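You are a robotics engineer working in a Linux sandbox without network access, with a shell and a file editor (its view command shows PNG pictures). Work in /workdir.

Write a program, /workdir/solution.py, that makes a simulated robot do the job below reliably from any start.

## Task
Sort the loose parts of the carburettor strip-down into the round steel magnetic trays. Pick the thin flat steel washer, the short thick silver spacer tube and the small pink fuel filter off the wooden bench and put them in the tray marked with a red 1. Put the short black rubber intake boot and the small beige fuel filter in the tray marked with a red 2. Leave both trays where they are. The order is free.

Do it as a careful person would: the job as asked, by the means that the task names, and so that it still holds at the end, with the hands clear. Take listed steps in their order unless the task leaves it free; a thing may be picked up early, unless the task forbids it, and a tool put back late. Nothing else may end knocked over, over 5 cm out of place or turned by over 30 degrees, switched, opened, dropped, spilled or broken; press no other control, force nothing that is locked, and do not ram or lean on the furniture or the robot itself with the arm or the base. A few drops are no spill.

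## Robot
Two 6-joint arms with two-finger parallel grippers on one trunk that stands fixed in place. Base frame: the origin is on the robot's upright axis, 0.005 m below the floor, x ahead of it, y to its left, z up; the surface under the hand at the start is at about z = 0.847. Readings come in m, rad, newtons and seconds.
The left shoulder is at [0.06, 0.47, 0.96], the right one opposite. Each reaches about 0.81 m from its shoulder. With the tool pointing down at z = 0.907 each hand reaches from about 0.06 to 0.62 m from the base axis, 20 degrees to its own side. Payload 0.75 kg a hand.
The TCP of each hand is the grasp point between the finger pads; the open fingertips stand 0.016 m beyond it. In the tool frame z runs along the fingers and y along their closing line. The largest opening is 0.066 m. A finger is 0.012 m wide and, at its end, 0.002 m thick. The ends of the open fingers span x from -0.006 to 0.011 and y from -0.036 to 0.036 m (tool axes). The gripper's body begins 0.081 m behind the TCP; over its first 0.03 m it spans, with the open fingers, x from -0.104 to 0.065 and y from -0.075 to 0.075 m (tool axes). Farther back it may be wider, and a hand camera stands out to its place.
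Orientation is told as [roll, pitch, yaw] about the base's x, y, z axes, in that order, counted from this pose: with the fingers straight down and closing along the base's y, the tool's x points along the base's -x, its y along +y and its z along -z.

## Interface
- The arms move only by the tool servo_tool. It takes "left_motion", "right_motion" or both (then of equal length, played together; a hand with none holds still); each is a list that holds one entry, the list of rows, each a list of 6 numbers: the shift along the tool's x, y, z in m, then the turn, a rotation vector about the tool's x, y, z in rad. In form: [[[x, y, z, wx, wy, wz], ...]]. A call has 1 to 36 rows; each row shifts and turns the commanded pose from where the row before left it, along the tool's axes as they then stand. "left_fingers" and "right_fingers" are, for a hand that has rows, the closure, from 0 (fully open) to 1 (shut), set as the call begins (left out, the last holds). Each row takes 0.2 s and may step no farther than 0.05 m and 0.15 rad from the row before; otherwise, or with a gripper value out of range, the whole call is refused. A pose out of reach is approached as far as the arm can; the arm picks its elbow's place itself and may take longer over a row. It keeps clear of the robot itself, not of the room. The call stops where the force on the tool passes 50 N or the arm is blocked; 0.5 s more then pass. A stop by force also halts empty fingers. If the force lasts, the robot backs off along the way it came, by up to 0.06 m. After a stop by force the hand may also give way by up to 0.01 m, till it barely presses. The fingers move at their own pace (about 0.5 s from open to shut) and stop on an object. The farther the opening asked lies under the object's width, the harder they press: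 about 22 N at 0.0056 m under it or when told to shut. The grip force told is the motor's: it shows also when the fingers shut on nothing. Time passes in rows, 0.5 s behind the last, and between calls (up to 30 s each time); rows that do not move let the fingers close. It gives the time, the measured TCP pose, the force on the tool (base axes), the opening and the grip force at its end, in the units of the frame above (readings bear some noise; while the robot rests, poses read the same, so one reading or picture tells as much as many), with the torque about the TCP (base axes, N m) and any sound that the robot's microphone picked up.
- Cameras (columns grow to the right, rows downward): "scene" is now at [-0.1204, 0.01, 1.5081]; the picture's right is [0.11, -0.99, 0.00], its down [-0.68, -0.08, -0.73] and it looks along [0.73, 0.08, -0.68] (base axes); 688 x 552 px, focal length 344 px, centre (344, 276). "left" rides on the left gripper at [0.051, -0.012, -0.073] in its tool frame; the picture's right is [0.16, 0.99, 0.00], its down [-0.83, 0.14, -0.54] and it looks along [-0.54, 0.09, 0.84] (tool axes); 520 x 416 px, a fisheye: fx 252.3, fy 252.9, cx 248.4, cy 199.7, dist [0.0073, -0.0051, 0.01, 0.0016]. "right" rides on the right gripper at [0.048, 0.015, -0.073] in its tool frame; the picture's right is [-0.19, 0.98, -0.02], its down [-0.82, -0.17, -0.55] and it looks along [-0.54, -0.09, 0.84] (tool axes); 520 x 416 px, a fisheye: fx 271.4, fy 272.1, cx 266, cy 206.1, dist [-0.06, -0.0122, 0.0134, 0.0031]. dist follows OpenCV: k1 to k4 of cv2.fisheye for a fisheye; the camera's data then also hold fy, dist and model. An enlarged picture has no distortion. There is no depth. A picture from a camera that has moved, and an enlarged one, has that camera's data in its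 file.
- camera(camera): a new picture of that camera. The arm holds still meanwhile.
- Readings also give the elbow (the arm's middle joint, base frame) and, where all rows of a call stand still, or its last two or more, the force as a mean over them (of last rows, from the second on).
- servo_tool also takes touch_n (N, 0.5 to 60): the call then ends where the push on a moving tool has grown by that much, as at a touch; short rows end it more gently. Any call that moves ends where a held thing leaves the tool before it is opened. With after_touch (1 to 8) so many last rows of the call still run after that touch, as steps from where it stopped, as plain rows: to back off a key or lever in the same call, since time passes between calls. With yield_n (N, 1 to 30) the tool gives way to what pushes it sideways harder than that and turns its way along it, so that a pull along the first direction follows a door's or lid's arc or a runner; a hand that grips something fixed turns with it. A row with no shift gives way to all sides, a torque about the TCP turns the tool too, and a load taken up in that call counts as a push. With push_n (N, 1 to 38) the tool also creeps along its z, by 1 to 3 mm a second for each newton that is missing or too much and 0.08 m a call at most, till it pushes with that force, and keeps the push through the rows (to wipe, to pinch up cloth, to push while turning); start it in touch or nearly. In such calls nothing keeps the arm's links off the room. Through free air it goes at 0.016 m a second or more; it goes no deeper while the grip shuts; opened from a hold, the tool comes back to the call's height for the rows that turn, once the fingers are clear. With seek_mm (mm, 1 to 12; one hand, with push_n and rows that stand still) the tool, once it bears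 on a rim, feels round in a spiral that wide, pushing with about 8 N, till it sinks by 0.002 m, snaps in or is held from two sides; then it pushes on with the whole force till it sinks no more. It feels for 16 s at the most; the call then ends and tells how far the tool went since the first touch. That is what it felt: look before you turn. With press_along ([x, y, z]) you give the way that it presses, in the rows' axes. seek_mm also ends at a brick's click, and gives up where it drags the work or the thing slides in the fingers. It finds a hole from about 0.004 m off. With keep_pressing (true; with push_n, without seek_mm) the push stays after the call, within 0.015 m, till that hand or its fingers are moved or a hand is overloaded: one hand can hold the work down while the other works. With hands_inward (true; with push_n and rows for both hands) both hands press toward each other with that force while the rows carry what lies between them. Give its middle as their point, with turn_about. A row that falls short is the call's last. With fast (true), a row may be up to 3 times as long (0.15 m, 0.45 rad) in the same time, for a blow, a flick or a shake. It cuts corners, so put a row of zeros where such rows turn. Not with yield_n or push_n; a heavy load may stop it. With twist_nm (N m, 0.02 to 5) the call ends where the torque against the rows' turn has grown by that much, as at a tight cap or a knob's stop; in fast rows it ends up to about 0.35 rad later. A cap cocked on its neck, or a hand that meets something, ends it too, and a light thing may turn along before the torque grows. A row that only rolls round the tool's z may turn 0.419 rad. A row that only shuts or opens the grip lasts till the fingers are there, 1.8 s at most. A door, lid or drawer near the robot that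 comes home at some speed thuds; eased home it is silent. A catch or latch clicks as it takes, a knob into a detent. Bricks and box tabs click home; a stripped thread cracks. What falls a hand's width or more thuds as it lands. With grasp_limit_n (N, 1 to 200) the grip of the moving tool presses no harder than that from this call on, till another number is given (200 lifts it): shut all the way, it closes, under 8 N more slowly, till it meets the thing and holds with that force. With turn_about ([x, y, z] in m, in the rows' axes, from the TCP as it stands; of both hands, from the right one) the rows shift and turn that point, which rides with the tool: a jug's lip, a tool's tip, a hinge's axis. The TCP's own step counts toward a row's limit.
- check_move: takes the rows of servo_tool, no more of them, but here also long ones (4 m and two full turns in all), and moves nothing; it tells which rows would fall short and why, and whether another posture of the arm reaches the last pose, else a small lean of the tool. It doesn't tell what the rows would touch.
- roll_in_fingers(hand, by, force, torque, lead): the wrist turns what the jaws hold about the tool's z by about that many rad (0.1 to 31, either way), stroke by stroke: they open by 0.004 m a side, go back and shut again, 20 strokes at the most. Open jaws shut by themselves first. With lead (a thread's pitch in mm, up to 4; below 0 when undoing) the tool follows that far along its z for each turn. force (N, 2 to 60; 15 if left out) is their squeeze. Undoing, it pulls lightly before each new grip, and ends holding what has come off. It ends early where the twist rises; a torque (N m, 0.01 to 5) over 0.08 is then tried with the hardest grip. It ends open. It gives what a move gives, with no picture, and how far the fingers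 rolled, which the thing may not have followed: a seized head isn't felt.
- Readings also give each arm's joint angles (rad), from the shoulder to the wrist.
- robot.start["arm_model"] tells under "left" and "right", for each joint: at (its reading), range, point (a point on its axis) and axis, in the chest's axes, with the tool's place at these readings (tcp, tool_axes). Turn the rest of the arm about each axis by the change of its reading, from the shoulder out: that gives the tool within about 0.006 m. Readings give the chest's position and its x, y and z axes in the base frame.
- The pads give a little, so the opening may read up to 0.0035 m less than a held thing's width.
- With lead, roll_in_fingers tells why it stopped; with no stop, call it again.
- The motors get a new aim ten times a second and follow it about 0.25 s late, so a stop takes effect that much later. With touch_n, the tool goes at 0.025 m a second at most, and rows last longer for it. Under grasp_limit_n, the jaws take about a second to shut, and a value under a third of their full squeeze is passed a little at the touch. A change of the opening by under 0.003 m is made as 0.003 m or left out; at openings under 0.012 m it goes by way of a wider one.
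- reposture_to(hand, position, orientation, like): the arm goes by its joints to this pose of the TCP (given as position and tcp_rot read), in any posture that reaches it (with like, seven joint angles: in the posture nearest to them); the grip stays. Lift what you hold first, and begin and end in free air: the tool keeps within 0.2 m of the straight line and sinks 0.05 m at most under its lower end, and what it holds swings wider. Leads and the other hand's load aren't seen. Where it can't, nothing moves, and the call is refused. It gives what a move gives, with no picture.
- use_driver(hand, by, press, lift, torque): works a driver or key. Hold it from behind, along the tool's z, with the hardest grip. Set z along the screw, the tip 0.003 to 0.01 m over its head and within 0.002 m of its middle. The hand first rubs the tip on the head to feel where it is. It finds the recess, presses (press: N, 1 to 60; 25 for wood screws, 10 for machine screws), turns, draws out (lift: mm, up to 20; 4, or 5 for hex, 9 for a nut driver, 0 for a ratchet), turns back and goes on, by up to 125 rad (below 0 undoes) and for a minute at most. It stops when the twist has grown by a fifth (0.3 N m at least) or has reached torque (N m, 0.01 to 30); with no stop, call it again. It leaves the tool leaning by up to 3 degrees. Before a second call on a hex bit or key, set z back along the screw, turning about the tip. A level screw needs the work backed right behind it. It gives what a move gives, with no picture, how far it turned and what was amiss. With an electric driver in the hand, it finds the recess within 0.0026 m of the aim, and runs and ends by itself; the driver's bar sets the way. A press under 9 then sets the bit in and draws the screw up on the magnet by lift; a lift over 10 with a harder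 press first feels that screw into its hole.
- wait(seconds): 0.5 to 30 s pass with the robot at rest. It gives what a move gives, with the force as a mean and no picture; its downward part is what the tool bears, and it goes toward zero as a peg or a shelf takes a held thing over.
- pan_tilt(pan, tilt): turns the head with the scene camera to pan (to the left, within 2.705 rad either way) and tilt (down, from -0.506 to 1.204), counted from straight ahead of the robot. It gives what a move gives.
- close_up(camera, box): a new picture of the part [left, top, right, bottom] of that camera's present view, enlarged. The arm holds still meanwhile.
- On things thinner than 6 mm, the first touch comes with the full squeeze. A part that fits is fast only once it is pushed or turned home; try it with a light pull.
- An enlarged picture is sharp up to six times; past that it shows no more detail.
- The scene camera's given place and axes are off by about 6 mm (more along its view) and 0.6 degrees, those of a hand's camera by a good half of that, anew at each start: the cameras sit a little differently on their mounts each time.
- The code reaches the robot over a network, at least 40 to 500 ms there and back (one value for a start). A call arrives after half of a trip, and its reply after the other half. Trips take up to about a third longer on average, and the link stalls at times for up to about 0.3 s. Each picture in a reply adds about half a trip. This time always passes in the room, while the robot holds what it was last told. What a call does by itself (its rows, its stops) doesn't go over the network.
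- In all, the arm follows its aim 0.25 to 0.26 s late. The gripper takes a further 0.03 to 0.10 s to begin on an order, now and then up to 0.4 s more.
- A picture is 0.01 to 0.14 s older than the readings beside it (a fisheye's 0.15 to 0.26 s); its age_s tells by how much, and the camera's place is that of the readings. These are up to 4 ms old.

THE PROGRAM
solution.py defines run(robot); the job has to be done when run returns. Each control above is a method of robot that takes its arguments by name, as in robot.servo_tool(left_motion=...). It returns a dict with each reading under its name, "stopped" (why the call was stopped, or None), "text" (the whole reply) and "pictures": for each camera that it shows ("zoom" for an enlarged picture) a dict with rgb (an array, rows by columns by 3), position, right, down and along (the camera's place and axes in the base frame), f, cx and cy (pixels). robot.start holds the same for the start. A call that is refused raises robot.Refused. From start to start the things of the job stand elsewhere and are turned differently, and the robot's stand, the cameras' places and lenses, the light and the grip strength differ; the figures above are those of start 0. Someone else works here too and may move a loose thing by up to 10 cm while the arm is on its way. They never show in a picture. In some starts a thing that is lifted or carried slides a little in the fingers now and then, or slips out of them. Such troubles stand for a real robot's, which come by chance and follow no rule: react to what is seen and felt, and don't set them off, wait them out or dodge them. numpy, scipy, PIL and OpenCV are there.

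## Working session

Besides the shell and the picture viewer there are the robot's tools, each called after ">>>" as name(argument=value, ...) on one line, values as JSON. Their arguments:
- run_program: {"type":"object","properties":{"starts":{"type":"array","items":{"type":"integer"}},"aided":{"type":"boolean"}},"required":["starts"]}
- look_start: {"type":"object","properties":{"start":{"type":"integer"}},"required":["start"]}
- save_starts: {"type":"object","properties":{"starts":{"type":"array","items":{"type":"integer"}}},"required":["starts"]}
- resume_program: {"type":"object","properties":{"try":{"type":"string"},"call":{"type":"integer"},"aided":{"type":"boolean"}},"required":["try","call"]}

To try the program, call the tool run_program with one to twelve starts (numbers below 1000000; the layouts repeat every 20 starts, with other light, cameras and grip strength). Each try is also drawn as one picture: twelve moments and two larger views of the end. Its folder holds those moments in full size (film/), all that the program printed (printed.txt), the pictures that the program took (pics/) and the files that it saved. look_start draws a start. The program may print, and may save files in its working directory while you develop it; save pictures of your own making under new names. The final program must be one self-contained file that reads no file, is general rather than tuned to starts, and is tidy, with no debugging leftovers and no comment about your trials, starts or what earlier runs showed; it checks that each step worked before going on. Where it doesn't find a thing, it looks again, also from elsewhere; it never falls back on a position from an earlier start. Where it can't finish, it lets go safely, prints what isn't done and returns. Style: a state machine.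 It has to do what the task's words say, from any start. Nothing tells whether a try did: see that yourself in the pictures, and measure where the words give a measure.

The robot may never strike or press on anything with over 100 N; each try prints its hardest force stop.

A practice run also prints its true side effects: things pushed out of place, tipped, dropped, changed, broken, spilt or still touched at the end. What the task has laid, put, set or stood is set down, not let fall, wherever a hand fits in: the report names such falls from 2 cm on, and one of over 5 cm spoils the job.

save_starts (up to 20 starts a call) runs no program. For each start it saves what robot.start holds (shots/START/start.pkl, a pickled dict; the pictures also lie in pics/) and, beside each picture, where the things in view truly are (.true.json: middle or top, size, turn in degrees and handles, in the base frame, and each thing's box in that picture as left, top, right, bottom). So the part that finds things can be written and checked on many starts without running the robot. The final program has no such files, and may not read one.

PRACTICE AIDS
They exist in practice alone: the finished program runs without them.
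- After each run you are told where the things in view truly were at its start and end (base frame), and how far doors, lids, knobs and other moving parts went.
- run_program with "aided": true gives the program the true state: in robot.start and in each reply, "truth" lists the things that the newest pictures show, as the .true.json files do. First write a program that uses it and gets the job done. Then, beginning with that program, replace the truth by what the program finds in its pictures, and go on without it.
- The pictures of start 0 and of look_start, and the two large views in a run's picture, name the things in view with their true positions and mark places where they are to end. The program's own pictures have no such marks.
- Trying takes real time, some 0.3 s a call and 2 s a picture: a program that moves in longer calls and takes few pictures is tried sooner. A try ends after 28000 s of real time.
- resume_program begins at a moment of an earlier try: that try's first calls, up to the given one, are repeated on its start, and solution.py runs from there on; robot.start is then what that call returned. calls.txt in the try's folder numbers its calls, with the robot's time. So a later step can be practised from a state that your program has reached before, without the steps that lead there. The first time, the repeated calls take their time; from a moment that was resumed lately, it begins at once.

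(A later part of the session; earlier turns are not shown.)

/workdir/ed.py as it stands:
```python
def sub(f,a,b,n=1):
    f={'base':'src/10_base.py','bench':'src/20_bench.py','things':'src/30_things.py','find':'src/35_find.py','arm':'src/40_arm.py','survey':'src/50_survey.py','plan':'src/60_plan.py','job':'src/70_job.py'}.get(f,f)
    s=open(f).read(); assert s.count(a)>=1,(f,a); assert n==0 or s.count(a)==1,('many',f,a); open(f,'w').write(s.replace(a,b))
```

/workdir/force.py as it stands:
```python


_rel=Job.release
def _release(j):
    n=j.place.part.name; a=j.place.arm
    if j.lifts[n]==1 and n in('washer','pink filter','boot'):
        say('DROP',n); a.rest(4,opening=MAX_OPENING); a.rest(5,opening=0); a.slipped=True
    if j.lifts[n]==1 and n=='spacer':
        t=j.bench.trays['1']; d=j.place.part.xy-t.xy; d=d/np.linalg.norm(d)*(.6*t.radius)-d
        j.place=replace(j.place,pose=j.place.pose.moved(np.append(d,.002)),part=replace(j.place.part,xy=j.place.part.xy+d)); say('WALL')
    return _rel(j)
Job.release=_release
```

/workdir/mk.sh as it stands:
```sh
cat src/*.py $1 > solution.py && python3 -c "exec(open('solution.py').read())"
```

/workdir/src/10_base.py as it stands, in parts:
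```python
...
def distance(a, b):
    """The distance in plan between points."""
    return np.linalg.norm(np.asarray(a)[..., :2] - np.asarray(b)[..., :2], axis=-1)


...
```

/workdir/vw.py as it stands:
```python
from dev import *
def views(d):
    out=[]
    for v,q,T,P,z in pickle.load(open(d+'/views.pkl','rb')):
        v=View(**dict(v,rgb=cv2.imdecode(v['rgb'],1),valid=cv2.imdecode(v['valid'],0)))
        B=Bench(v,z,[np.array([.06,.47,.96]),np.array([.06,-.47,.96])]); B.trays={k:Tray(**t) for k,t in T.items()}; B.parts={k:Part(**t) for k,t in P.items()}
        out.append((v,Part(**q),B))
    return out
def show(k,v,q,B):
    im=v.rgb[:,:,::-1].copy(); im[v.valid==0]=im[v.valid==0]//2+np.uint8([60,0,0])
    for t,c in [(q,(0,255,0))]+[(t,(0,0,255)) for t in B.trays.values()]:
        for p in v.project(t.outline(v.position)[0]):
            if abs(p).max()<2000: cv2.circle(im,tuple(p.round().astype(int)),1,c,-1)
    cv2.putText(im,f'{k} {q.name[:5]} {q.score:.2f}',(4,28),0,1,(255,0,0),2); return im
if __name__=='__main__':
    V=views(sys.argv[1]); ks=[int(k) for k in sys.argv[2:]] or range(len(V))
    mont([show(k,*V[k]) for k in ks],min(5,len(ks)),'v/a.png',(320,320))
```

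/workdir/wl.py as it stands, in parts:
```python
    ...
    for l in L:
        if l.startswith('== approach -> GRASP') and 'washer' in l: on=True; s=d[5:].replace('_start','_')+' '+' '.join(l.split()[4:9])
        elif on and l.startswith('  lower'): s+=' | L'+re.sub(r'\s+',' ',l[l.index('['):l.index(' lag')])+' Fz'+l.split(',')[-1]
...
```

View /workdir/v/a.png

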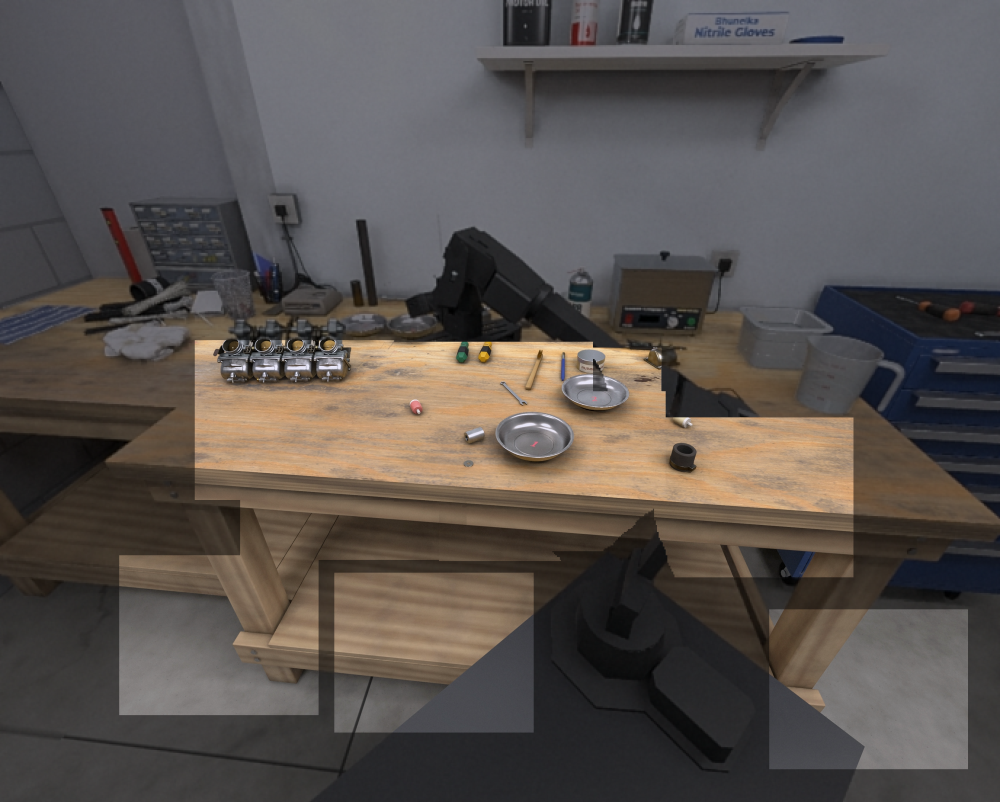

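```bash
cd /workdir; python3 - <<'E'
from ed import sub
sub('job','0.01 / self.breadth','0.004 / self.breadth')
sub('survey','for _ in range(3):\n            wanted','for _ in range(4):\n            wanted')
E
sh mk.sh "overlay.py force.py"
```

```text
(no output)
```

>>> run_program(starts=[14,16,18])

```text
start 14: the program ran to its end; ended at 628 s after 415 calls; force stops 0; side effects: intake boot was dropped, not set down; intake boot was let fall 6 cm into its place; picture: runs/019_start14/film.png
truly, at the start (base frame, m): steel washer middle [0.514, 0.187, 0.836], turned -132.0 degrees; magnetic tray 1 top [0.392, 0.152, 0.846], turned 27.0 degrees; intake boot middle [0.548, -0.09, 0.853], turned 161.0 degrees; magnetic tray 2 top [0.567, 0.029, 0.846], turned -89.0 degrees; spacer middle [0.392, 0.39, 0.846], turned -168.0 degrees; fuel filter middle [0.621, 0.302, 0.845], turned 57.0 degrees; fuel filter middle [0.581, -0.166, 0.845], turned 167.0 degrees; magnetic tray middle [0.392, 0.152, 0.852], turned 27.0 degrees; jet spanner middle [0.566, 0.214, 0.837], turned -24.0 degrees; magnetic tray middle [0.567, 0.029, 0.851], turned -89.0 degrees; grease brush middle [0.721, 0.092, 0.839], turned -1.0 degrees
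truly, at the end (base frame, m): steel washer middle [0.413, 0.16, 0.847], turned -156.0 degrees; magnetic tray 1 top [0.395, 0.173, 0.846], turned 27.0 degrees; intake boot middle [0.535, 0.027, 0.864], turned 174.0 degrees; magnetic tray 2 top [0.56, 0.027, 0.846], turned -89.0 degrees; spacer middle [0.402, 0.205, 0.857], turned -163.0 degrees; fuel filter middle [0.376, 0.157, 0.856], turned 124.0 degrees; fuel filter middle [0.583, 0.009, 0.856], turned -136.0 degrees; measuring jug middle [0.594, -0.392, 0.907], turned -86.0 degrees; float bowl middle [0.596, 0.617, 0.851], turned -82.0 degrees; magnetic tray middle [0.395, 0.173, 0.852], turned 27.0 degrees; top cover middle [0.684, 0.63, 0.932], turned -82.0 degrees; float bowl middle [0.586, 0.687, 0.851], turned -82.0 degrees; choke lever middle [0.6, 0.734, 0.904], turned to -0.0 degrees (shut 0.0, open 72.0); throttle lever middle [0.646, 0.729, 0.93], turned to -0.0 degrees (shut 0.0, open 55.0)
truly, parts that move: fourth drain screw turns from 0 (shut) to 360 (open) degrees: 0 at the start, 0 to 0 on the way, 0 at the end; choke lever turns from 0 (shut) to 72 (open) degrees: -0 at the start, -0 to -0 on the way, -0 at the end; third drain screw turns from 0 (shut) to 360 (open) degrees: 0 at the start, 0 to 0 on the way, 0 at the end; throttle lever turns from 0 (shut) to 55 (open) degrees: -0 at the start, -0 to -0 on the way, -0 at the end; caliper slider slides from 0 (shut) to 140 (open) mm: 56 at the start, 56 to 56 on the way, 56 at the end; cleaner timer dial turns from -55 (shut) to 55 (open) degrees: -55 at the start, -55 to -55 on the way, -55 at the end
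DROP washer;   holding False 94.3 0.0 12.2; release washe -> SURVEY; choose washe -> SEARCH; search washe -> CHOOSE; choose washe -> SEARCH; search washe -> CHOOSE;   holding False 218.1 0.0222 9.0; grasp pink  -> CHOOSE; DROP pink filter;   holding False 265.3 0.0 25.3; release pink  -> SURVEY; choose pink  -> SEARCH; search pink  -> CHOOSE; noloc pink  (0.02,); WALL; DROP boot;   holding False 482.5 0.0006 0.1; release boot -> SURVEY; choose boot -> SEARCH; search boot -> CHOOSE; choose boot -> SEARCH; search boot -> CHOOSE; choose boot -> SEARCH; search boot -> CHOOSE; choose boot -> SEARCH; search boot -> CHOOSE

start 16: the program ran to its end; ended at 582 s after 363 calls; force stops 0; side effects: washer was dropped, not set down; fuel filter was dropped, not set down; steel washer was let fall 6 cm into its place; intake boot was let fall 5 cm into its place; fuel filter was let fall 6 cm into its place; picture: runs/019_start16/film.png
truly, at the start (base frame, m): steel washer middle [0.43, -0.463, 0.967], turned -163.0 degrees; magnetic tray 1 top [0.384, -0.596, 0.978], turned -144.0 degrees; intake boot middle [0.155, -0.777, 0.986], turned 176.0 degrees; magnetic tray 2 top [0.422, -0.835, 0.978], turned -136.0 degrees; spacer middle [0.484, -0.52, 0.979], turned -98.0 degrees; fuel filter middle [0.66, -0.486, 0.978], turned -18.0 degrees; fuel filter middle [0.235, -0.908, 0.978], turned 175.0 degrees; magnetic tray middle [0.384, -0.596, 0.986], turned -144.0 degrees
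truly, at the end (base frame, m): steel washer middle [0.401, -0.613, 0.979], turned -180.0 degrees; magnetic tray 1 top [0.383, -0.606, 0.978], turned -145.0 degrees; intake boot middle [0.406, -0.854, 0.998], turned -168.0 degrees; magnetic tray 2 top [0.422, -0.835, 0.978], turned -136.0 degrees; spacer middle [0.378, -0.643, 0.991], turned 145.0 degrees; fuel filter middle [0.373, -0.581, 0.99], turned -157.0 degrees; fuel filter middle [0.439, -0.813, 0.99], turned 149.0 degrees; magnetic tray middle [0.383, -0.606, 0.986], turned -145.0 degrees
truly, parts that move: caliper slider slides from 0 (shut) to 160 (open) mm: 63.8 at the start, 63.8 to 63.8 on the way, 63.8 at the end; cleaner timer dial turns from -55 (shut) to 55 (open) degrees: -55 at the start, -55 to -55 on the way, -55 at the end; cleaner power switch turns from -12 (shut) to 12 (open) degrees: -12 at the start, -12 to -12 on the way, -12 at the end; choke lever turns from 0 (shut) to 72 (open) degrees: -0 at the start, -0 to -0 on the way, -0 at the end; throttle lever turns from 0 (shut) to 55 (open) degrees: -0 at the start, -0 to -0 on the way, -0 at the end
DROP washer;   holding False 91.0 0.0 17.1; release washe -> SURVEY; choose washe -> SEARCH; search washe -> CHOOSE; choose washe -> SEARCH; search washe -> CHOOSE; DROP pink filter;   holding False 226.2 0.0009 0.1; release pink  -> SURVEY; choose pink  -> SEARCH; search pink  -> CHOOSE; noloc pink  (0.02,);   holding False 283.4 0.0255 7.9; grasp pink  -> CHOOSE; WALL; DROP boot;   holding False 453.9 0.0 0.0; release boot -> SURVEY; choose boot -> SEARCH; search boot -> CHOOSE; choose boot -> SEARCH; search boot -> CHOOSE

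start 18: the program ran to its end; ended at 708 s after 389 calls; force stops 0; side effects: intake boot was dropped, not set down; fuel filter was dropped, not set down; intake boot was let fall 6 cm into its place; fuel filter was let fall 6 cm into its place; picture: runs/019_start18/film.png
truly, at the start (base frame, m): steel washer middle [0.463, 0.282, 0.945], turned 59.0 degrees; magnetic tray 1 top [0.376, -0.022, 0.956], turned -160.0 degrees; intake boot middle [0.408, -0.285, 0.964], turned -157.0 degrees; magnetic tray 2 top [0.583, -0.101, 0.956], turned -87.0 degrees; spacer middle [0.546, 0.329, 0.957], turned 6.0 degrees; fuel filter middle [0.533, 0.18, 0.956], turned 99.0 degrees; fuel filter middle [0.556, -0.232, 0.956], turned 130.0 degrees; magnetic tray middle [0.376, -0.022, 0.964], turned -160.0 degrees; hardened old gasket middle [0.635, -0.412, 0.945]; jet spanner middle [0.651, 0.163, 0.946], turned 8.0 degrees; magnetic tray middle [0.583, -0.101, 0.961], turned -87.0 degrees
truly, at the end (base frame, m): steel washer middle [0.367, -0.023, 0.957], turned -13.0 degrees; magnetic tray 1 top [0.373, -0.015, 0.956], turned -161.0 degrees; intake boot middle [0.575, -0.072, 0.977], turned -150.0 degrees; magnetic tray 2 top [0.583, -0.101, 0.956], turned -87.0 degrees; spacer middle [0.369, 0.02, 0.968], turned -21.0 degrees; fuel filter middle [0.408, -0.022, 0.967], turned -124.0 degrees; fuel filter middle [0.581, -0.108, 0.967], turned -163.0 degrees; float bowl middle [0.586, 0.565, 0.962], turned -79.0 degrees; float bowl middle [0.571, 0.643, 0.962], turned -79.0 degrees; choke lever middle [0.585, 0.697, 1.022], turned to -0.0 degrees (shut 0.0, open 72.0); hardened old gasket middle [0.635, -0.412, 0.945]; top cover middle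 [0.685, 0.585, 1.054], turned -79.0 degrees; float bowl middle [0.556, 0.721, 0.962], turned -79.0 degrees; carburettor bank middle [0.617, 0.693, 1.002], turned -79.0 degrees; throttle lever middle [0.637, 0.694, 1.051], turned to -0.0 degrees (shut 0.0, open 55.0); measuring jug middle [0.697, -0.661, 1.026], turned -75.0 degrees
truly, parts that move: choke lever turns from 0 (shut) to 72 (open) degrees: -0 at the start, -0 to -0 on the way, -0 at the end; throttle lever turns from 0 (shut) to 55 (open) degrees: -0 at the start, -0 to -0 on the way, -0 at the end; third drain screw turns from 0 (shut) to 360 (open) degrees: 0 at the start, 0 to 0 on the way, 0 at the end; fourth drain screw turns from 0 (shut) to 360 (open) degrees: 0 at the start, 0 to 0 on the way, 0 at the end; first drain screw turns from 0 (shut) to 360 (open) degrees: 0 at the start, 0 to 0 on the way, 0 at the end
DROP washer;   holding False 93.2 0.0 22.2; release washe -> SURVEY; choose washe -> SEARCH; search washe -> CHOOSE; noloc washe (0.02,); DROP pink filter;   holding False 259.3 0.0005 0.1; release pink  -> SURVEY; choose pink  -> SEARCH; search pink  -> CHOOSE; WALL; DROP boot;   holding False 559.3 0.0 24.7; release boot -> SURVEY; choose boot -> SEARCH; search boot -> CHOOSE; choose boot -> SEARCH; search boot -> CHOOSE; choose boot -> SEARCH; search boot -> CHOOSE; noloc boot (0.06,); noloc boot (0.02,); noloc boot (0.05,)
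```

```bash
cd /workdir; for s in 14 16 18; do echo "--- $s"; grep -E "^== (search|approach|grasp|carry|check|finish)|DROP|WALL" runs/019_start$s/log.txt | sed -E 's/z0\.[0-9]+ s[0-9.]+ [0-9]+ //; s/^== //' | awk '/^search/{print $1, $NF; next} /^grasp -> CARRY/{next} {print}' | cut -c1-110 | tr '\n' '|' | sed 's/approach -> GRASP/\nA/g; s/carry -> RELEASE . [a-z]*\( filter\)\?/ R/g; s/check -> CHOOSE/C/g; s/opening/o/g'; echo; done; python3 - <<'E'
from vw import *
for s in (14,16,18):
    V=views(f'runs/019_start{s}')
    for n in ('washer','pink filter','spacer','boot'):
        P=[]
        for k,(v,q,B) in enumerate(V):
            if q.name==n and q.base>B.z+.002 and q.score>.45 and (not P or distance(P[-1][1],q.xy)>.004): P.append((k,q.xy,q.upright))
        print(s,n,' '.join(f"{k}:{xy[0]:.3f},{xy[1]:.3f}{'U' if u else ''}" for k,xy,u in P))
E
```

```text
--- 14

A l washer p5 tw15 r0.516 w17+8 c1.0| R p5 tw-0 r0.466 w17+3 c0.0 o 0.015|!! DROP washer|search boot0.84@0.552,-0.094|search wash0.74@0.403,0.141|
A l washer p0 tw0 r0.478 w17+8 c0.0| R p0 tw-0 r0.486 w17+3 c0.0 o 0.015|C 0.70 moved 3 off 21|
A l pink filter p15 tw68 r0.566 w19+8 c4.8|grasp -> CHOOSE o 0.0352|
A l pink filter p15 tw66 r0.565 w20+8 c3.5| R p10 tw-14 r0.426 w20+3 c0.3 o 0.0192|!! DROP pink filter|search pink0.65@0.366,0.140|
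A l pink filter p15 tw-41 r0.409 w20+4 c9.3| R p10 tw-14 r0.420 w20+3 c0.3 o 0.0192|C 0.60 moved 2 off 20|
A l spacer p0 tw25 r0.344 w22+8 c0.1| R p0 tw57 r0.450 w22+3 c1.3 o 0.0218|!! WALL|C 0.65 moved 6 off 33|
A r beige filter p30 tw-50 r0.531 w20+8 c8.2| R p45 tw2 r0.567 w20+3 c7.0 o 0.0196|C 0.79 moved 7 off 16|
A r boot p40 tw0 r0.487 w36+8 c6.6| R p40 tw16 r0.574 w36+3 c7.7 o 0.0368|!! DROP boot|search beig0.79@0.579,0.015|search beig0.79@0.579,0.015|search beig0.79@0.579,0.015|search boot0.72@0.542,0.036|
A l boot p35 tw-0 r0.532 w37+8 c4.2| R p35 tw-17 r0.540 w37+3 c4.6 o 0.0368|C 0.74 moved 1 off 25|finish -> DONE |
--- 16

A r washer p0 tw-0 r0.359 w19+8 c0.0| R p0 tw0 r0.369 w19+3 c0.0 o 0.0174|!! DROP washer|search boot0.79@0.158,-0.782|search wash0.84@0.399,-0.602|
A r washer p0 tw0 r0.366 w20+8 c0.0| R p0 tw-0 r0.368 w20+3 c0.0 o 0.0171|C 0.80 moved 1 off 19|
A r pink filter p25 tw-18 r0.517 w23+8 c2.7| R p15 tw32 r0.295 w23+3 c1.0 o 0.0223|!! DROP pink filter|search pink0.66@0.378,-0.638|
A r pink filter p35 tw-13 r0.244 w23+4 c24.5|grasp -> CHOOSE o 0.0304|
A r pink filter p25 tw1 r0.275 w23+4 c39.7| R p20 tw52 r0.288 w23+3 c1.2 o 0.022|C 0.70 moved 2 off 20|
A r spacer p0 tw88 r0.428 w26+8 c1.6| R p5 tw-12 r0.339 w26+3 c2.6 o 0.0241|!! WALL|C 0.67 moved 4 off 39|
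A r beige filter p5 tw65 r0.469 w23+8 c0.9| R p10 tw14 r0.481 w23+3 c0.3 o 0.022|C 0.59 moved 2 off 21|
A r boot p5 tw0 r0.311 w42+8 c0.2| R p5 tw-28 r0.505 w42+3 c2.7 o 0.0328|!! DROP boot|search beig0.59@0.436,-0.820|search boot0.69@0.411,-0.849|
A r boot p10 tw-48 r0.495 w42+8 c1.4| R p10 tw-29 r0.490 w42+3 c2.0 o 0.0336|C 0.65 moved 1 off 22|finish -> DONE |
--- 18

A l washer p5 tw0 r0.448 w19+8 c2.4| R p15 tw0 r0.516 w19+3 c1.6 o 0.0169|!! DROP washer|search wash0.78@0.366,-0.013|
A r washer p15 tw-0 r0.501 w19+8 c2.7| R p15 tw-0 r0.482 w19+3 c0.3 o 0.0169|C 0.76 moved 7 off 11|
A l pink filter p20 tw-56 r0.515 w23+8 c2.9| R p25 tw16 r0.496 w23+3 c1.6 o 0.0224|!! DROP pink filter|search pink0.70@0.332,-0.013|
A r pink filter p10 tw-25 r0.500 w23+4 c9.4| R p20 tw2 r0.491 w23+3 c2.3 o 0.0218|C 0.60 moved 3 off 22|
A l spacer p15 tw24 r0.462 w25+8 c1.2| R p20 tw33 r0.499 w25+3 c4.3 o 0.0242|!! WALL|C 0.70 moved 5 off 36|
A r beige filter p20 tw-70 r0.520 w23+8 c7.2| R p30 tw-16 r0.524 w23+3 c3.7 o 0.0218|C 0.62 moved 16 off 5|
A r boot p35 tw-0 r0.276 w42+8 c13.0| R p35 tw15 r0.538 w42+3 c16.7 o 0.0325|!! DROP boot|search beig0.62@0.580,-0.111|search beig0.62@0.580,-0.111|search boot0.76@0.575,-0.082|
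A r boot p40 tw37 r0.540 w42+8 c16.3| R p40 tw16 r0.527 w42+3 c15.9 o 0.0335|C 0.75 moved 1 off 32|finish -> DONE |
14 washer 2:0.403,0.141U 5:0.415,0.143U 15:0.410,0.145U 21:0.414,0.158U
14 pink filter 11:0.366,0.140 16:0.377,0.147 22:0.377,0.155
14 spacer 23:0.403,0.202
14 boot 34:0.542,0.036U 39:0.539,0.025U
16 washer 2:0.399,-0.602U 5:0.401,-0.605U 21:0.400,-0.614U
16 pink filter 9:0.378,-0.638 16:0.373,-0.583
16 spacer 23:0.377,-0.644
16 boot 30:0.368,-0.657 31:0.411,-0.849U
18 washer 2:0.366,-0.013U 5:0.365,-0.030U 19:0.366,-0.025U
18 pink filter 9:0.332,-0.013 14:0.395,-0.024 20:0.406,-0.025
18 spacer 21:0.368,0.018
18 boot 30:0.575,-0.082U 35:0.579,-0.075U
```

```bash
cd /workdir; python3 - <<'E'
from ed import sub
sub('job','< 1.05 * self.grip.width + 0.001','< self.grip.width + (0.001 if self.grip.part.flat else 0.006)')
sub('job','''        if lost:
''','''        if lost:
            print(f"The {self.grip.part.name} slipped out of the fingers.")
''')
E
sh mk.sh overlay.py
```

```text
(no output)
```

>>> run_program(starts=[15,17,19,25,31,32,36,27])

```text
start 15: the program ran to its end; ended at 307 s after 232 calls; force stops 0; side effects: none; picture: runs/020_start15/film.png
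truly, at the start (base frame, m): steel washer middle [0.421, 0.188, 0.939], turned -105.0 degrees; magnetic tray 1 top [0.452, 0.041, 0.951], turned -18.0 degrees; intake boot middle [0.541, -0.215, 0.959], turned 25.0 degrees; magnetic tray 2 top [0.671, -0.06, 0.951], turned -84.0 degrees; spacer middle [0.442, 0.37, 0.951], turned 160.0 degrees; fuel filter middle [0.595, 0.263, 0.95], turned 103.0 degrees; fuel filter middle [0.661, -0.303, 0.95], turned 145.0 degrees; magnetic tray middle [0.452, 0.041, 0.958], turned -18.0 degrees
truly, at the end (base frame, m): steel washer middle [0.442, 0.053, 0.952], turned -114.0 degrees; magnetic tray 1 top [0.454, 0.038, 0.951], turned -17.0 degrees; intake boot middle [0.647, -0.048, 0.971], turned 32.0 degrees; spacer middle [0.471, 0.046, 0.963], turned 118.0 degrees; fuel filter middle [0.444, 0.024, 0.962], turned 133.0 degrees; fuel filter middle [0.688, -0.074, 0.962], turned -147.0 degrees; float bowl middle [0.639, 0.599, 0.957], turned -76.0 degrees; float bowl middle [0.62, 0.675, 0.957], turned -76.0 degrees; choke lever middle [0.631, 0.729, 1.016], turned to -0.0 degrees (shut 0.0, open 72.0); float bowl middle [0.601, 0.751, 0.957], turned -76.0 degrees; carburettor bank middle [0.663, 0.726, 0.996], turned -76.0 degrees; throttle lever middle [0.683, 0.728, 1.045], turned to -0.0 degrees (shut 0.0, open 55.0)
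truly, parts that move: choke lever turns from 0 (shut) to 72 (open) degrees: -0 at the start, -0 to -0 on the way, -0 at the end; throttle lever turns from 0 (shut) to 55 (open) degrees: -0 at the start, -0 to -0 on the way, -0 at the end; fourth drain screw turns from 0 (shut) to 360 (open) degrees: 0 at the start, 0 to 0 on the way, 0 at the end; third drain screw turns from 0 (shut) to 360 (open) degrees: 0 at the start, 0 to 0 on the way, 0 at the end

start 17: the program ran to its end; ended at 299 s after 225 calls; force stops 0; side effects: none; picture: runs/020_start17/film.png
truly, at the start (base frame, m): magnetic tray 1 top [0.41, -0.03, 0.879], turned 138.0 degrees; intake boot middle [0.532, -0.287, 0.886], turned 157.0 degrees; magnetic tray 2 top [0.696, -0.182, 0.879], turned -6.0 degrees; spacer middle [0.53, 0.107, 0.88], turned 115.0 degrees; fuel filter middle [0.598, 0.205, 0.879], turned 88.0 degrees; fuel filter middle [0.493, -0.186, 0.879], turned 88.0 degrees; magnetic tray middle [0.41, -0.03, 0.886], turned 138.0 degrees; float bowl middle [0.577, 0.704, 0.885], turned -77.0 degrees; float bowl middle [0.593, 0.634, 0.885], turned -77.0 degrees; choke lever middle [0.62, 0.613, 0.939], turned to -0.0 degrees (shut 0.0, open 72.0); top cover middle [0.666, 0.725, 0.968], turned -77.0 degrees; carburettor bank middle [0.649, 0.61, 0.92], turned -77.0 degrees; float bowl middle [0.609, 0.564, 0.885], turned -77.0 degrees; throttle lever middle [0.667, 0.612, 0.965], turned to -0.0 degrees (shut 0.0, open 55.0); top cover middle [0.682, 0.655, 0.968], turned -77.0 degrees; top cover middle [0.698, 0.584, 0.968], turned -77.0 degrees
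truly, at the end (base frame, m): steel washer middle [0.401, -0.008, 0.88], turned 147.0 degrees; magnetic tray 1 top [0.414, -0.022, 0.879], turned 138.0 degrees; intake boot middle [0.714, -0.198, 0.897], turned 174.0 degrees; magnetic tray 2 top [0.699, -0.18, 0.879], turned -6.0 degrees; spacer middle [0.427, -0.013, 0.89], turned 125.0 degrees; fuel filter middle [0.389, -0.039, 0.889], turned 127.0 degrees; fuel filter middle [0.689, -0.165, 0.889], turned 25.0 degrees; choke lever middle [0.62, 0.613, 0.939], turned to -0.0 degrees (shut 0.0, open 72.0); float bowl middle [0.609, 0.564, 0.885], turned -77.0 degrees; float bowl middle [0.625, 0.494, 0.885], turned -77.0 degrees; float bowl middle [0.593, 0.634, 0.885], turned -77.0 degrees; throttle lever middle [0.667, 0.612, 0.965], turned to -0.0 degrees (shut 0.0, open 55.0); carburettor bank middle [0.649, 0.61, 0.92], turned -77.0 degrees; top cover middle [0.698, 0.584, 0.968], turned -77.0 degrees; float bowl middle [0.577, 0.704, 0.885], turned -77.0 degrees; top cover middle [0.682, 0.655, 0.968], turned -77.0 degrees
truly, parts that move: choke lever turns from 0 (shut) to 72 (open) degrees: -0 at the start, -0 to -0 on the way, -0 at the end; throttle lever turns from 0 (shut) to 55 (open) degrees: -0 at the start, -0 to -0 on the way, -0 at the end; third drain screw turns from 0 (shut) to 360 (open) degrees: 0 at the start, 0 to 0 on the way, 0 at the end; fourth drain screw turns from 0 (shut) to 360 (open) degrees: 0 at the start, 0 to 0 on the way, 0 at the end; second drain screw turns from 0 (shut) to 360 (open) degrees: -0 at the start, -0 to -0 on the way, -0 at the end; first drain screw turns from 0 (shut) to 360 (open) degrees: 0 at the start, 0 to 0 on the way, 0 at the end; caliper slider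 slides from 0 (shut) to 144 (open) mm: 57.5 at the start, 57.5 to 57.5 on the way, 57.5 at the end; cleaner power switch turns from -12 (shut) to 12 (open) degrees: -12 at the start, -12 to -12 on the way, -12 at the end

start 19: the program ran to its end; ended at 393 s after 220 calls; force stops 0; side effects: none; picture: runs/020_start19/film.png
truly, at the start (base frame, m): steel washer middle [0.471, 0.358, 0.842], turned 8.0 degrees; magnetic tray 1 top [0.459, 0.153, 0.852], turned -90.0 degrees; intake boot middle [0.413, 0.003, 0.859], turned 103.0 degrees; magnetic tray 2 top [0.566, -0.026, 0.852], turned -145.0 degrees; spacer middle [0.36, 0.38, 0.853], turned 106.0 degrees; fuel filter middle [0.402, 0.324, 0.852], turned -158.0 degrees; fuel filter middle [0.525, -0.167, 0.852], turned 8.0 degrees; magnetic tray middle [0.459, 0.153, 0.859], turned -90.0 degrees; jet spanner middle [0.579, 0.284, 0.843], turned 7.0 degrees; magnetic tray middle [0.566, -0.026, 0.857], turned -145.0 degrees; float bowl middle [0.595, 0.615, 0.858], turned -82.0 degrees; top cover middle [0.683, 0.627, 0.937], turned -82.0 degrees; float bowl middle [0.586, 0.684, 0.858], turned -82.0 degrees; cross-head screwdriver middle [0.797, 0.345, 0.854], turned -176.0 degrees; brass brush middle [0.706, 0.224, 0.853], turned -39.0 degrees; choke lever middle [0.6, 0.73, 0.91], turned to -0.0 degrees (shut 0.0, open 72.0)
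truly, at the end (base frame, m): steel washer middle [0.443, 0.165, 0.853], turned -15.0 degrees; magnetic tray 1 top [0.459, 0.153, 0.852], turned -90.0 degrees; intake boot middle [0.554, -0.001, 0.87], turned 106.0 degrees; magnetic tray 2 top [0.566, -0.026, 0.852], turned -146.0 degrees; spacer middle [0.44, 0.138, 0.863], turned 127.0 degrees; fuel filter middle [0.474, 0.16, 0.862], turned 126.0 degrees; fuel filter middle [0.579, -0.05, 0.862], turned 26.0 degrees; measuring jug middle [0.648, -0.46, 0.904], turned -167.0 degrees; float bowl middle [0.595, 0.615, 0.858], turned -82.0 degrees; jet spanner middle [0.579, 0.284, 0.843], turned 7.0 degrees; top cover middle [0.683, 0.627, 0.937], turned -82.0 degrees; float bowl middle [0.586, 0.684, 0.858], turned -82.0 degrees; choke lever middle [0.6, 0.73, 0.91], turned to -0.0 degrees (shut 0.0, open 72.0); throttle lever middle [0.646, 0.725, 0.935], turned to -0.0 degrees (shut 0.0, open 55.0); magnetic tray middle [0.459, 0.153, 0.859], turned -90.0 degrees
truly, parts that move: choke lever turns from 0 (shut) to 72 (open) degrees: -0 at the start, -0 to -0 on the way, -0 at the end; throttle lever turns from 0 (shut) to 55 (open) degrees: -0 at the start, -0 to -0 on the way, -0 at the end; fourth drain screw turns from 0 (shut) to 360 (open) degrees: 0 at the start, 0 to 0 on the way, 0 at the end; third drain screw turns from 0 (shut) to 360 (open) degrees: 0 at the start, 0 to 0 on the way, 0 at the end; caliper slider slides from 0 (shut) to 139 (open) mm: 55.5 at the start, 55.5 to 55.5 on the way, 55.5 at the end

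start 25: the program ran to its end; ended at 287 s after 193 calls; force stops 0; side effects: none; picture: runs/020_start25/film.png
truly, at the start (base frame, m): steel washer middle [0.48, 0.417, 0.971], turned -158.0 degrees; magnetic tray 1 top [0.437, 0.214, 0.982], turned -95.0 degrees; intake boot middle [0.39, 0.072, 0.99], turned -49.0 degrees; magnetic tray 2 top [0.64, 0.046, 0.982], turned -9.0 degrees; spacer middle [0.46, 0.335, 0.983], turned -49.0 degrees; fuel filter middle [0.537, 0.385, 0.981], turned -104.0 degrees; fuel filter middle [0.437, -0.11, 0.981], turned 135.0 degrees; magnetic tray middle [0.437, 0.214, 0.99], turned -95.0 degrees; measuring jug middle [0.641, -0.486, 1.049], turned -109.0 degrees; jet spanner middle [0.646, 0.348, 0.972], turned -6.0 degrees
truly, at the end (base frame, m): steel washer middle [0.422, 0.226, 0.983], turned 167.0 degrees; magnetic tray 1 top [0.438, 0.215, 0.982], turned -95.0 degrees; intake boot middle [0.642, 0.058, 1.002], turned -50.0 degrees; magnetic tray 2 top [0.64, 0.046, 0.982], turned -9.0 degrees; spacer middle [0.452, 0.23, 0.994], turned -35.0 degrees; fuel filter middle [0.436, 0.195, 0.993], turned 146.0 degrees; fuel filter middle [0.621, 0.015, 0.993], turned 143.0 degrees; measuring jug middle [0.641, -0.486, 1.049], turned -109.0 degrees; magnetic tray middle [0.438, 0.215, 0.99], turned -95.0 degrees
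truly, parts that move: fourth drain screw turns from 0 (shut) to 360 (open) degrees: 0 at the start, 0 to 0 on the way, 0 at the end

start 31: the program ran to its end; ended at 400 s after 248 calls; force stops 0; side effects: none; picture: runs/020_start31/film.png
truly, at the start (base frame, m): steel washer middle [0.548, 0.366, 0.969], turned -100.0 degrees; magnetic tray 1 top [0.381, 0.199, 0.98], turned 155.0 degrees; intake boot middle [0.353, 0.018, 0.988], turned 123.0 degrees; magnetic tray 2 top [0.617, 0.009, 0.98], turned -116.0 degrees; spacer middle [0.637, 0.394, 0.981], turned -64.0 degrees; fuel filter middle [0.589, 0.294, 0.98], turned 7.0 degrees; fuel filter middle [0.495, -0.178, 0.98], turned -48.0 degrees; magnetic tray middle [0.381, 0.199, 0.988], turned 155.0 degrees; measuring jug middle [0.654, -0.412, 1.04], turned -122.0 degrees; hardened old gasket middle [0.598, -0.255, 0.969]; magnetic tray middle [0.617, 0.009, 0.986], turned -116.0 degrees
truly, at the end (base frame, m): steel washer middle [0.368, 0.211, 0.981], turned -108.0 degrees; magnetic tray 1 top [0.38, 0.2, 0.98], turned 155.0 degrees; intake boot middle [0.628, 0.041, 1.001], turned 126.0 degrees; magnetic tray 2 top [0.618, 0.01, 0.98], turned -116.0 degrees; spacer middle [0.363, 0.186, 0.993], turned -56.0 degrees; fuel filter middle [0.397, 0.212, 0.992], turned -58.0 degrees; fuel filter middle [0.597, -0.001, 0.992], turned 39.0 degrees; magnetic tray middle [0.38, 0.2, 0.988], turned 155.0 degrees; measuring jug middle [0.654, -0.412, 1.04], turned -122.0 degrees; hardened old gasket middle [0.598, -0.255, 0.969]; jet spanner middle [0.688, 0.33, 0.97], turned 1.0 degrees
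truly, parts that move: fourth drain screw turns from 0 (shut) to 360 (open) degrees: 0 at the start, 0 to 0 on the way, 0 at the end; caliper slider slides from 0 (shut) to 162 (open) mm: 64.7 at the start, 64.7 to 64.7 on the way, 64.7 at the end
grasp washe -> CHOOSE

start 32: the program ran to its end; ended at 360 s after 242 calls; force stops 0; side effects: none; picture: runs/020_start32/film.png
truly, at the start (base frame, m): magnetic tray 1 top [0.46, 0.012, 0.939], turned -109.0 degrees; intake boot middle [0.546, -0.198, 0.947], turned 155.0 degrees; magnetic tray 2 top [0.69, -0.13, 0.939], turned -88.0 degrees; spacer middle [0.474, 0.203, 0.94], turned 168.0 degrees; fuel filter middle [0.723, 0.188, 0.939], turned -68.0 degrees; fuel filter middle [0.671, -0.271, 0.939], turned -16.0 degrees; magnetic tray middle [0.46, 0.012, 0.946], turned -109.0 degrees
truly, at the end (base frame, m): magnetic tray 1 top [0.46, 0.011, 0.939], turned -107.0 degrees; intake boot middle [0.685, -0.156, 0.959], turned 155.0 degrees; magnetic tray 2 top [0.692, -0.129, 0.939], turned -88.0 degrees; spacer middle [0.469, 0.039, 0.951], turned 132.0 degrees; fuel filter middle [0.448, 0.004, 0.95], turned -30.0 degrees; fuel filter middle [0.682, -0.114, 0.95], turned 28.0 degrees; float bowl middle [0.704, 0.524, 0.945], turned -80.0 degrees; float bowl middle [0.691, 0.6, 0.945], turned -80.0 degrees; choke lever middle [0.705, 0.653, 1.004], turned to -0.0 degrees (shut 0.0, open 72.0); float bowl middle [0.677, 0.677, 0.945], turned -80.0 degrees
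truly, parts that move: choke lever turns from 0 (shut) to 72 (open) degrees: -0 at the start, -0 to -0 on the way, -0 at the end; second drain screw turns from 0 (shut) to 360 (open) degrees: -0 at the start, -0 to -0 on the way, -0 at the end; third drain screw turns from 0 (shut) to 360 (open) degrees: 0 at the start, 0 to 0 on the way, 0 at the end; fourth drain screw turns from 0 (shut) to 360 (open) degrees: 0 at the start, 0 to 0 on the way, 0 at the end; caliper slider slides from 0 (shut) to 155 (open) mm: 62.1 at the start, 62.1 to 62.1 on the way, 62.1 at the end

start 36: the program ran to its end; ended at 376 s after 223 calls; force stops 0; side effects: none; picture: runs/020_start36/film.png
truly, at the start (base frame, m): steel washer middle [0.43, -0.463, 0.967], turned -163.0 degrees; magnetic tray 1 top [0.384, -0.596, 0.978], turned -144.0 degrees; intake boot middle [0.155, -0.777, 0.986], turned 176.0 degrees; magnetic tray 2 top [0.422, -0.835, 0.978], turned -136.0 degrees; spacer middle [0.484, -0.52, 0.979], turned -98.0 degrees; fuel filter middle [0.66, -0.486, 0.978], turned -18.0 degrees; fuel filter middle [0.235, -0.908, 0.978], turned 175.0 degrees; magnetic tray middle [0.384, -0.596, 0.986], turned -144.0 degrees
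truly, at the end (base frame, m): intake boot middle [0.4, -0.846, 0.998], turned 160.0 degrees; magnetic tray 2 top [0.422, -0.834, 0.978], turned -136.0 degrees; fuel filter middle [0.434, -0.818, 0.99], turned 149.0 degrees; magnetic tray middle [0.383, -0.597, 0.986], turned -144.0 degrees
truly, parts that move: choke lever turns from 0 (shut) to 72 (open) degrees: -0 at the start, -0 to -0 on the way, -0 at the end
grasp washe -> CHOOSE; check space -> SURVEY

start 27: the program ran to its end; ended at 567 s after 504 calls; force stops 0; side effects: washer was dropped, not set down; steel washer was let fall 6 cm into its place; picture: runs/020_start27/film.png
truly, at the start (base frame, m): steel washer middle [0.326, 0.366, 0.834], turned 49.0 degrees; magnetic tray 1 top [0.352, 0.223, 0.843], turned -1.0 degrees; intake boot middle [0.363, 0.048, 0.85], turned -130.0 degrees; magnetic tray 2 top [0.487, -0.052, 0.843], turned 11.0 degrees; spacer middle [0.451, 0.32, 0.844], turned -108.0 degrees; fuel filter middle [0.525, 0.378, 0.843], turned 101.0 degrees; fuel filter middle [0.384, -0.11, 0.843], turned -75.0 degrees; measuring jug middle [0.655, -0.33, 0.898], turned -158.0 degrees; magnetic tray middle [0.352, 0.223, 0.85], turned -1.0 degrees; jet spanner middle [0.572, 0.272, 0.835], turned -25.0 degrees
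truly, at the end (base frame, m): steel washer middle [0.342, 0.242, 0.844], turned 29.0 degrees; magnetic tray 1 top [0.355, 0.226, 0.843], turned -1.0 degrees; intake boot middle [0.504, -0.062, 0.861], turned -160.0 degrees; magnetic tray 2 top [0.487, -0.052, 0.843], turned 11.0 degrees; spacer middle [0.373, 0.242, 0.854], turned 170.0 degrees; fuel filter middle [0.344, 0.211, 0.853], turned 140.0 degrees; fuel filter middle [0.47, -0.038, 0.853], turned -123.0 degrees; magnetic tray middle [0.355, 0.226, 0.85], turned -1.0 degrees; float bowl middle [0.55, 0.638, 0.849], turned -79.0 degrees; float bowl middle [0.536, 0.707, 0.849], turned -79.0 degrees; choke lever middle [0.548, 0.754, 0.901], turned to -0.0 degrees (shut 0.0, open 72.0); measuring jug middle [0.655, -0.33, 0.898], turned -158.0 degrees; jet spanner middle [0.572, 0.272, 0.835], turned -25.0 degrees; throttle lever middle [0.594, 0.751, 0.927], turned to -0.0 degrees (shut 0.0, open 55.0)
truly, parts that move: choke lever turns from 0 (shut) to 72 (open) degrees: -0 at the start, -0 to -0 on the way, -0 at the end; throttle lever turns from 0 (shut) to 55 (open) degrees: -0 at the start, -0 to -0 on the way, -0 at the end; fourth drain screw turns from 0 (shut) to 360 (open) degrees: -0 at the start, -0 to -0 on the way, -0 at the end; third drain screw turns from 0 (shut) to 360 (open) degrees: 0 at the start, 0 to 0 on the way, 0 at the end
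The washer slipped out of the fingers.
The washer slipped out of the fingers.
The washer slipped out of the fingers.
The washer slipped out of the fingers.
choose  -> SEARCH; search  -> CHOOSE; grasp washe -> CHOOSE; stop 89.2 stopped in row 8 (left hand): the held thing left the tool; the commanded p [-3.9, -0.5, -2.0]; carry washe -> SURVEY; stop 149.1 stopped in row 3 (left hand): the held thing left the tool; the commanded p [-0.7, -0.2, -1.6];   holding False 151.1 0.0004 0.1; release washe -> SURVEY; choose washe -> SEARCH; search washe -> CHOOSE; stop 210.5 stopped in row 6 (left hand): the held thing left the tool; the commanded p [-0.6, 0.1, -0.1]; carry washe -> SURVEY; choose washe -> SEARCH; search washe -> CHOOSE; stop 276.6 stopped in row 4 (left hand): the held thing left the tool; the commanded p [-0.8, -0.6, 1.0];   holding Fal
```

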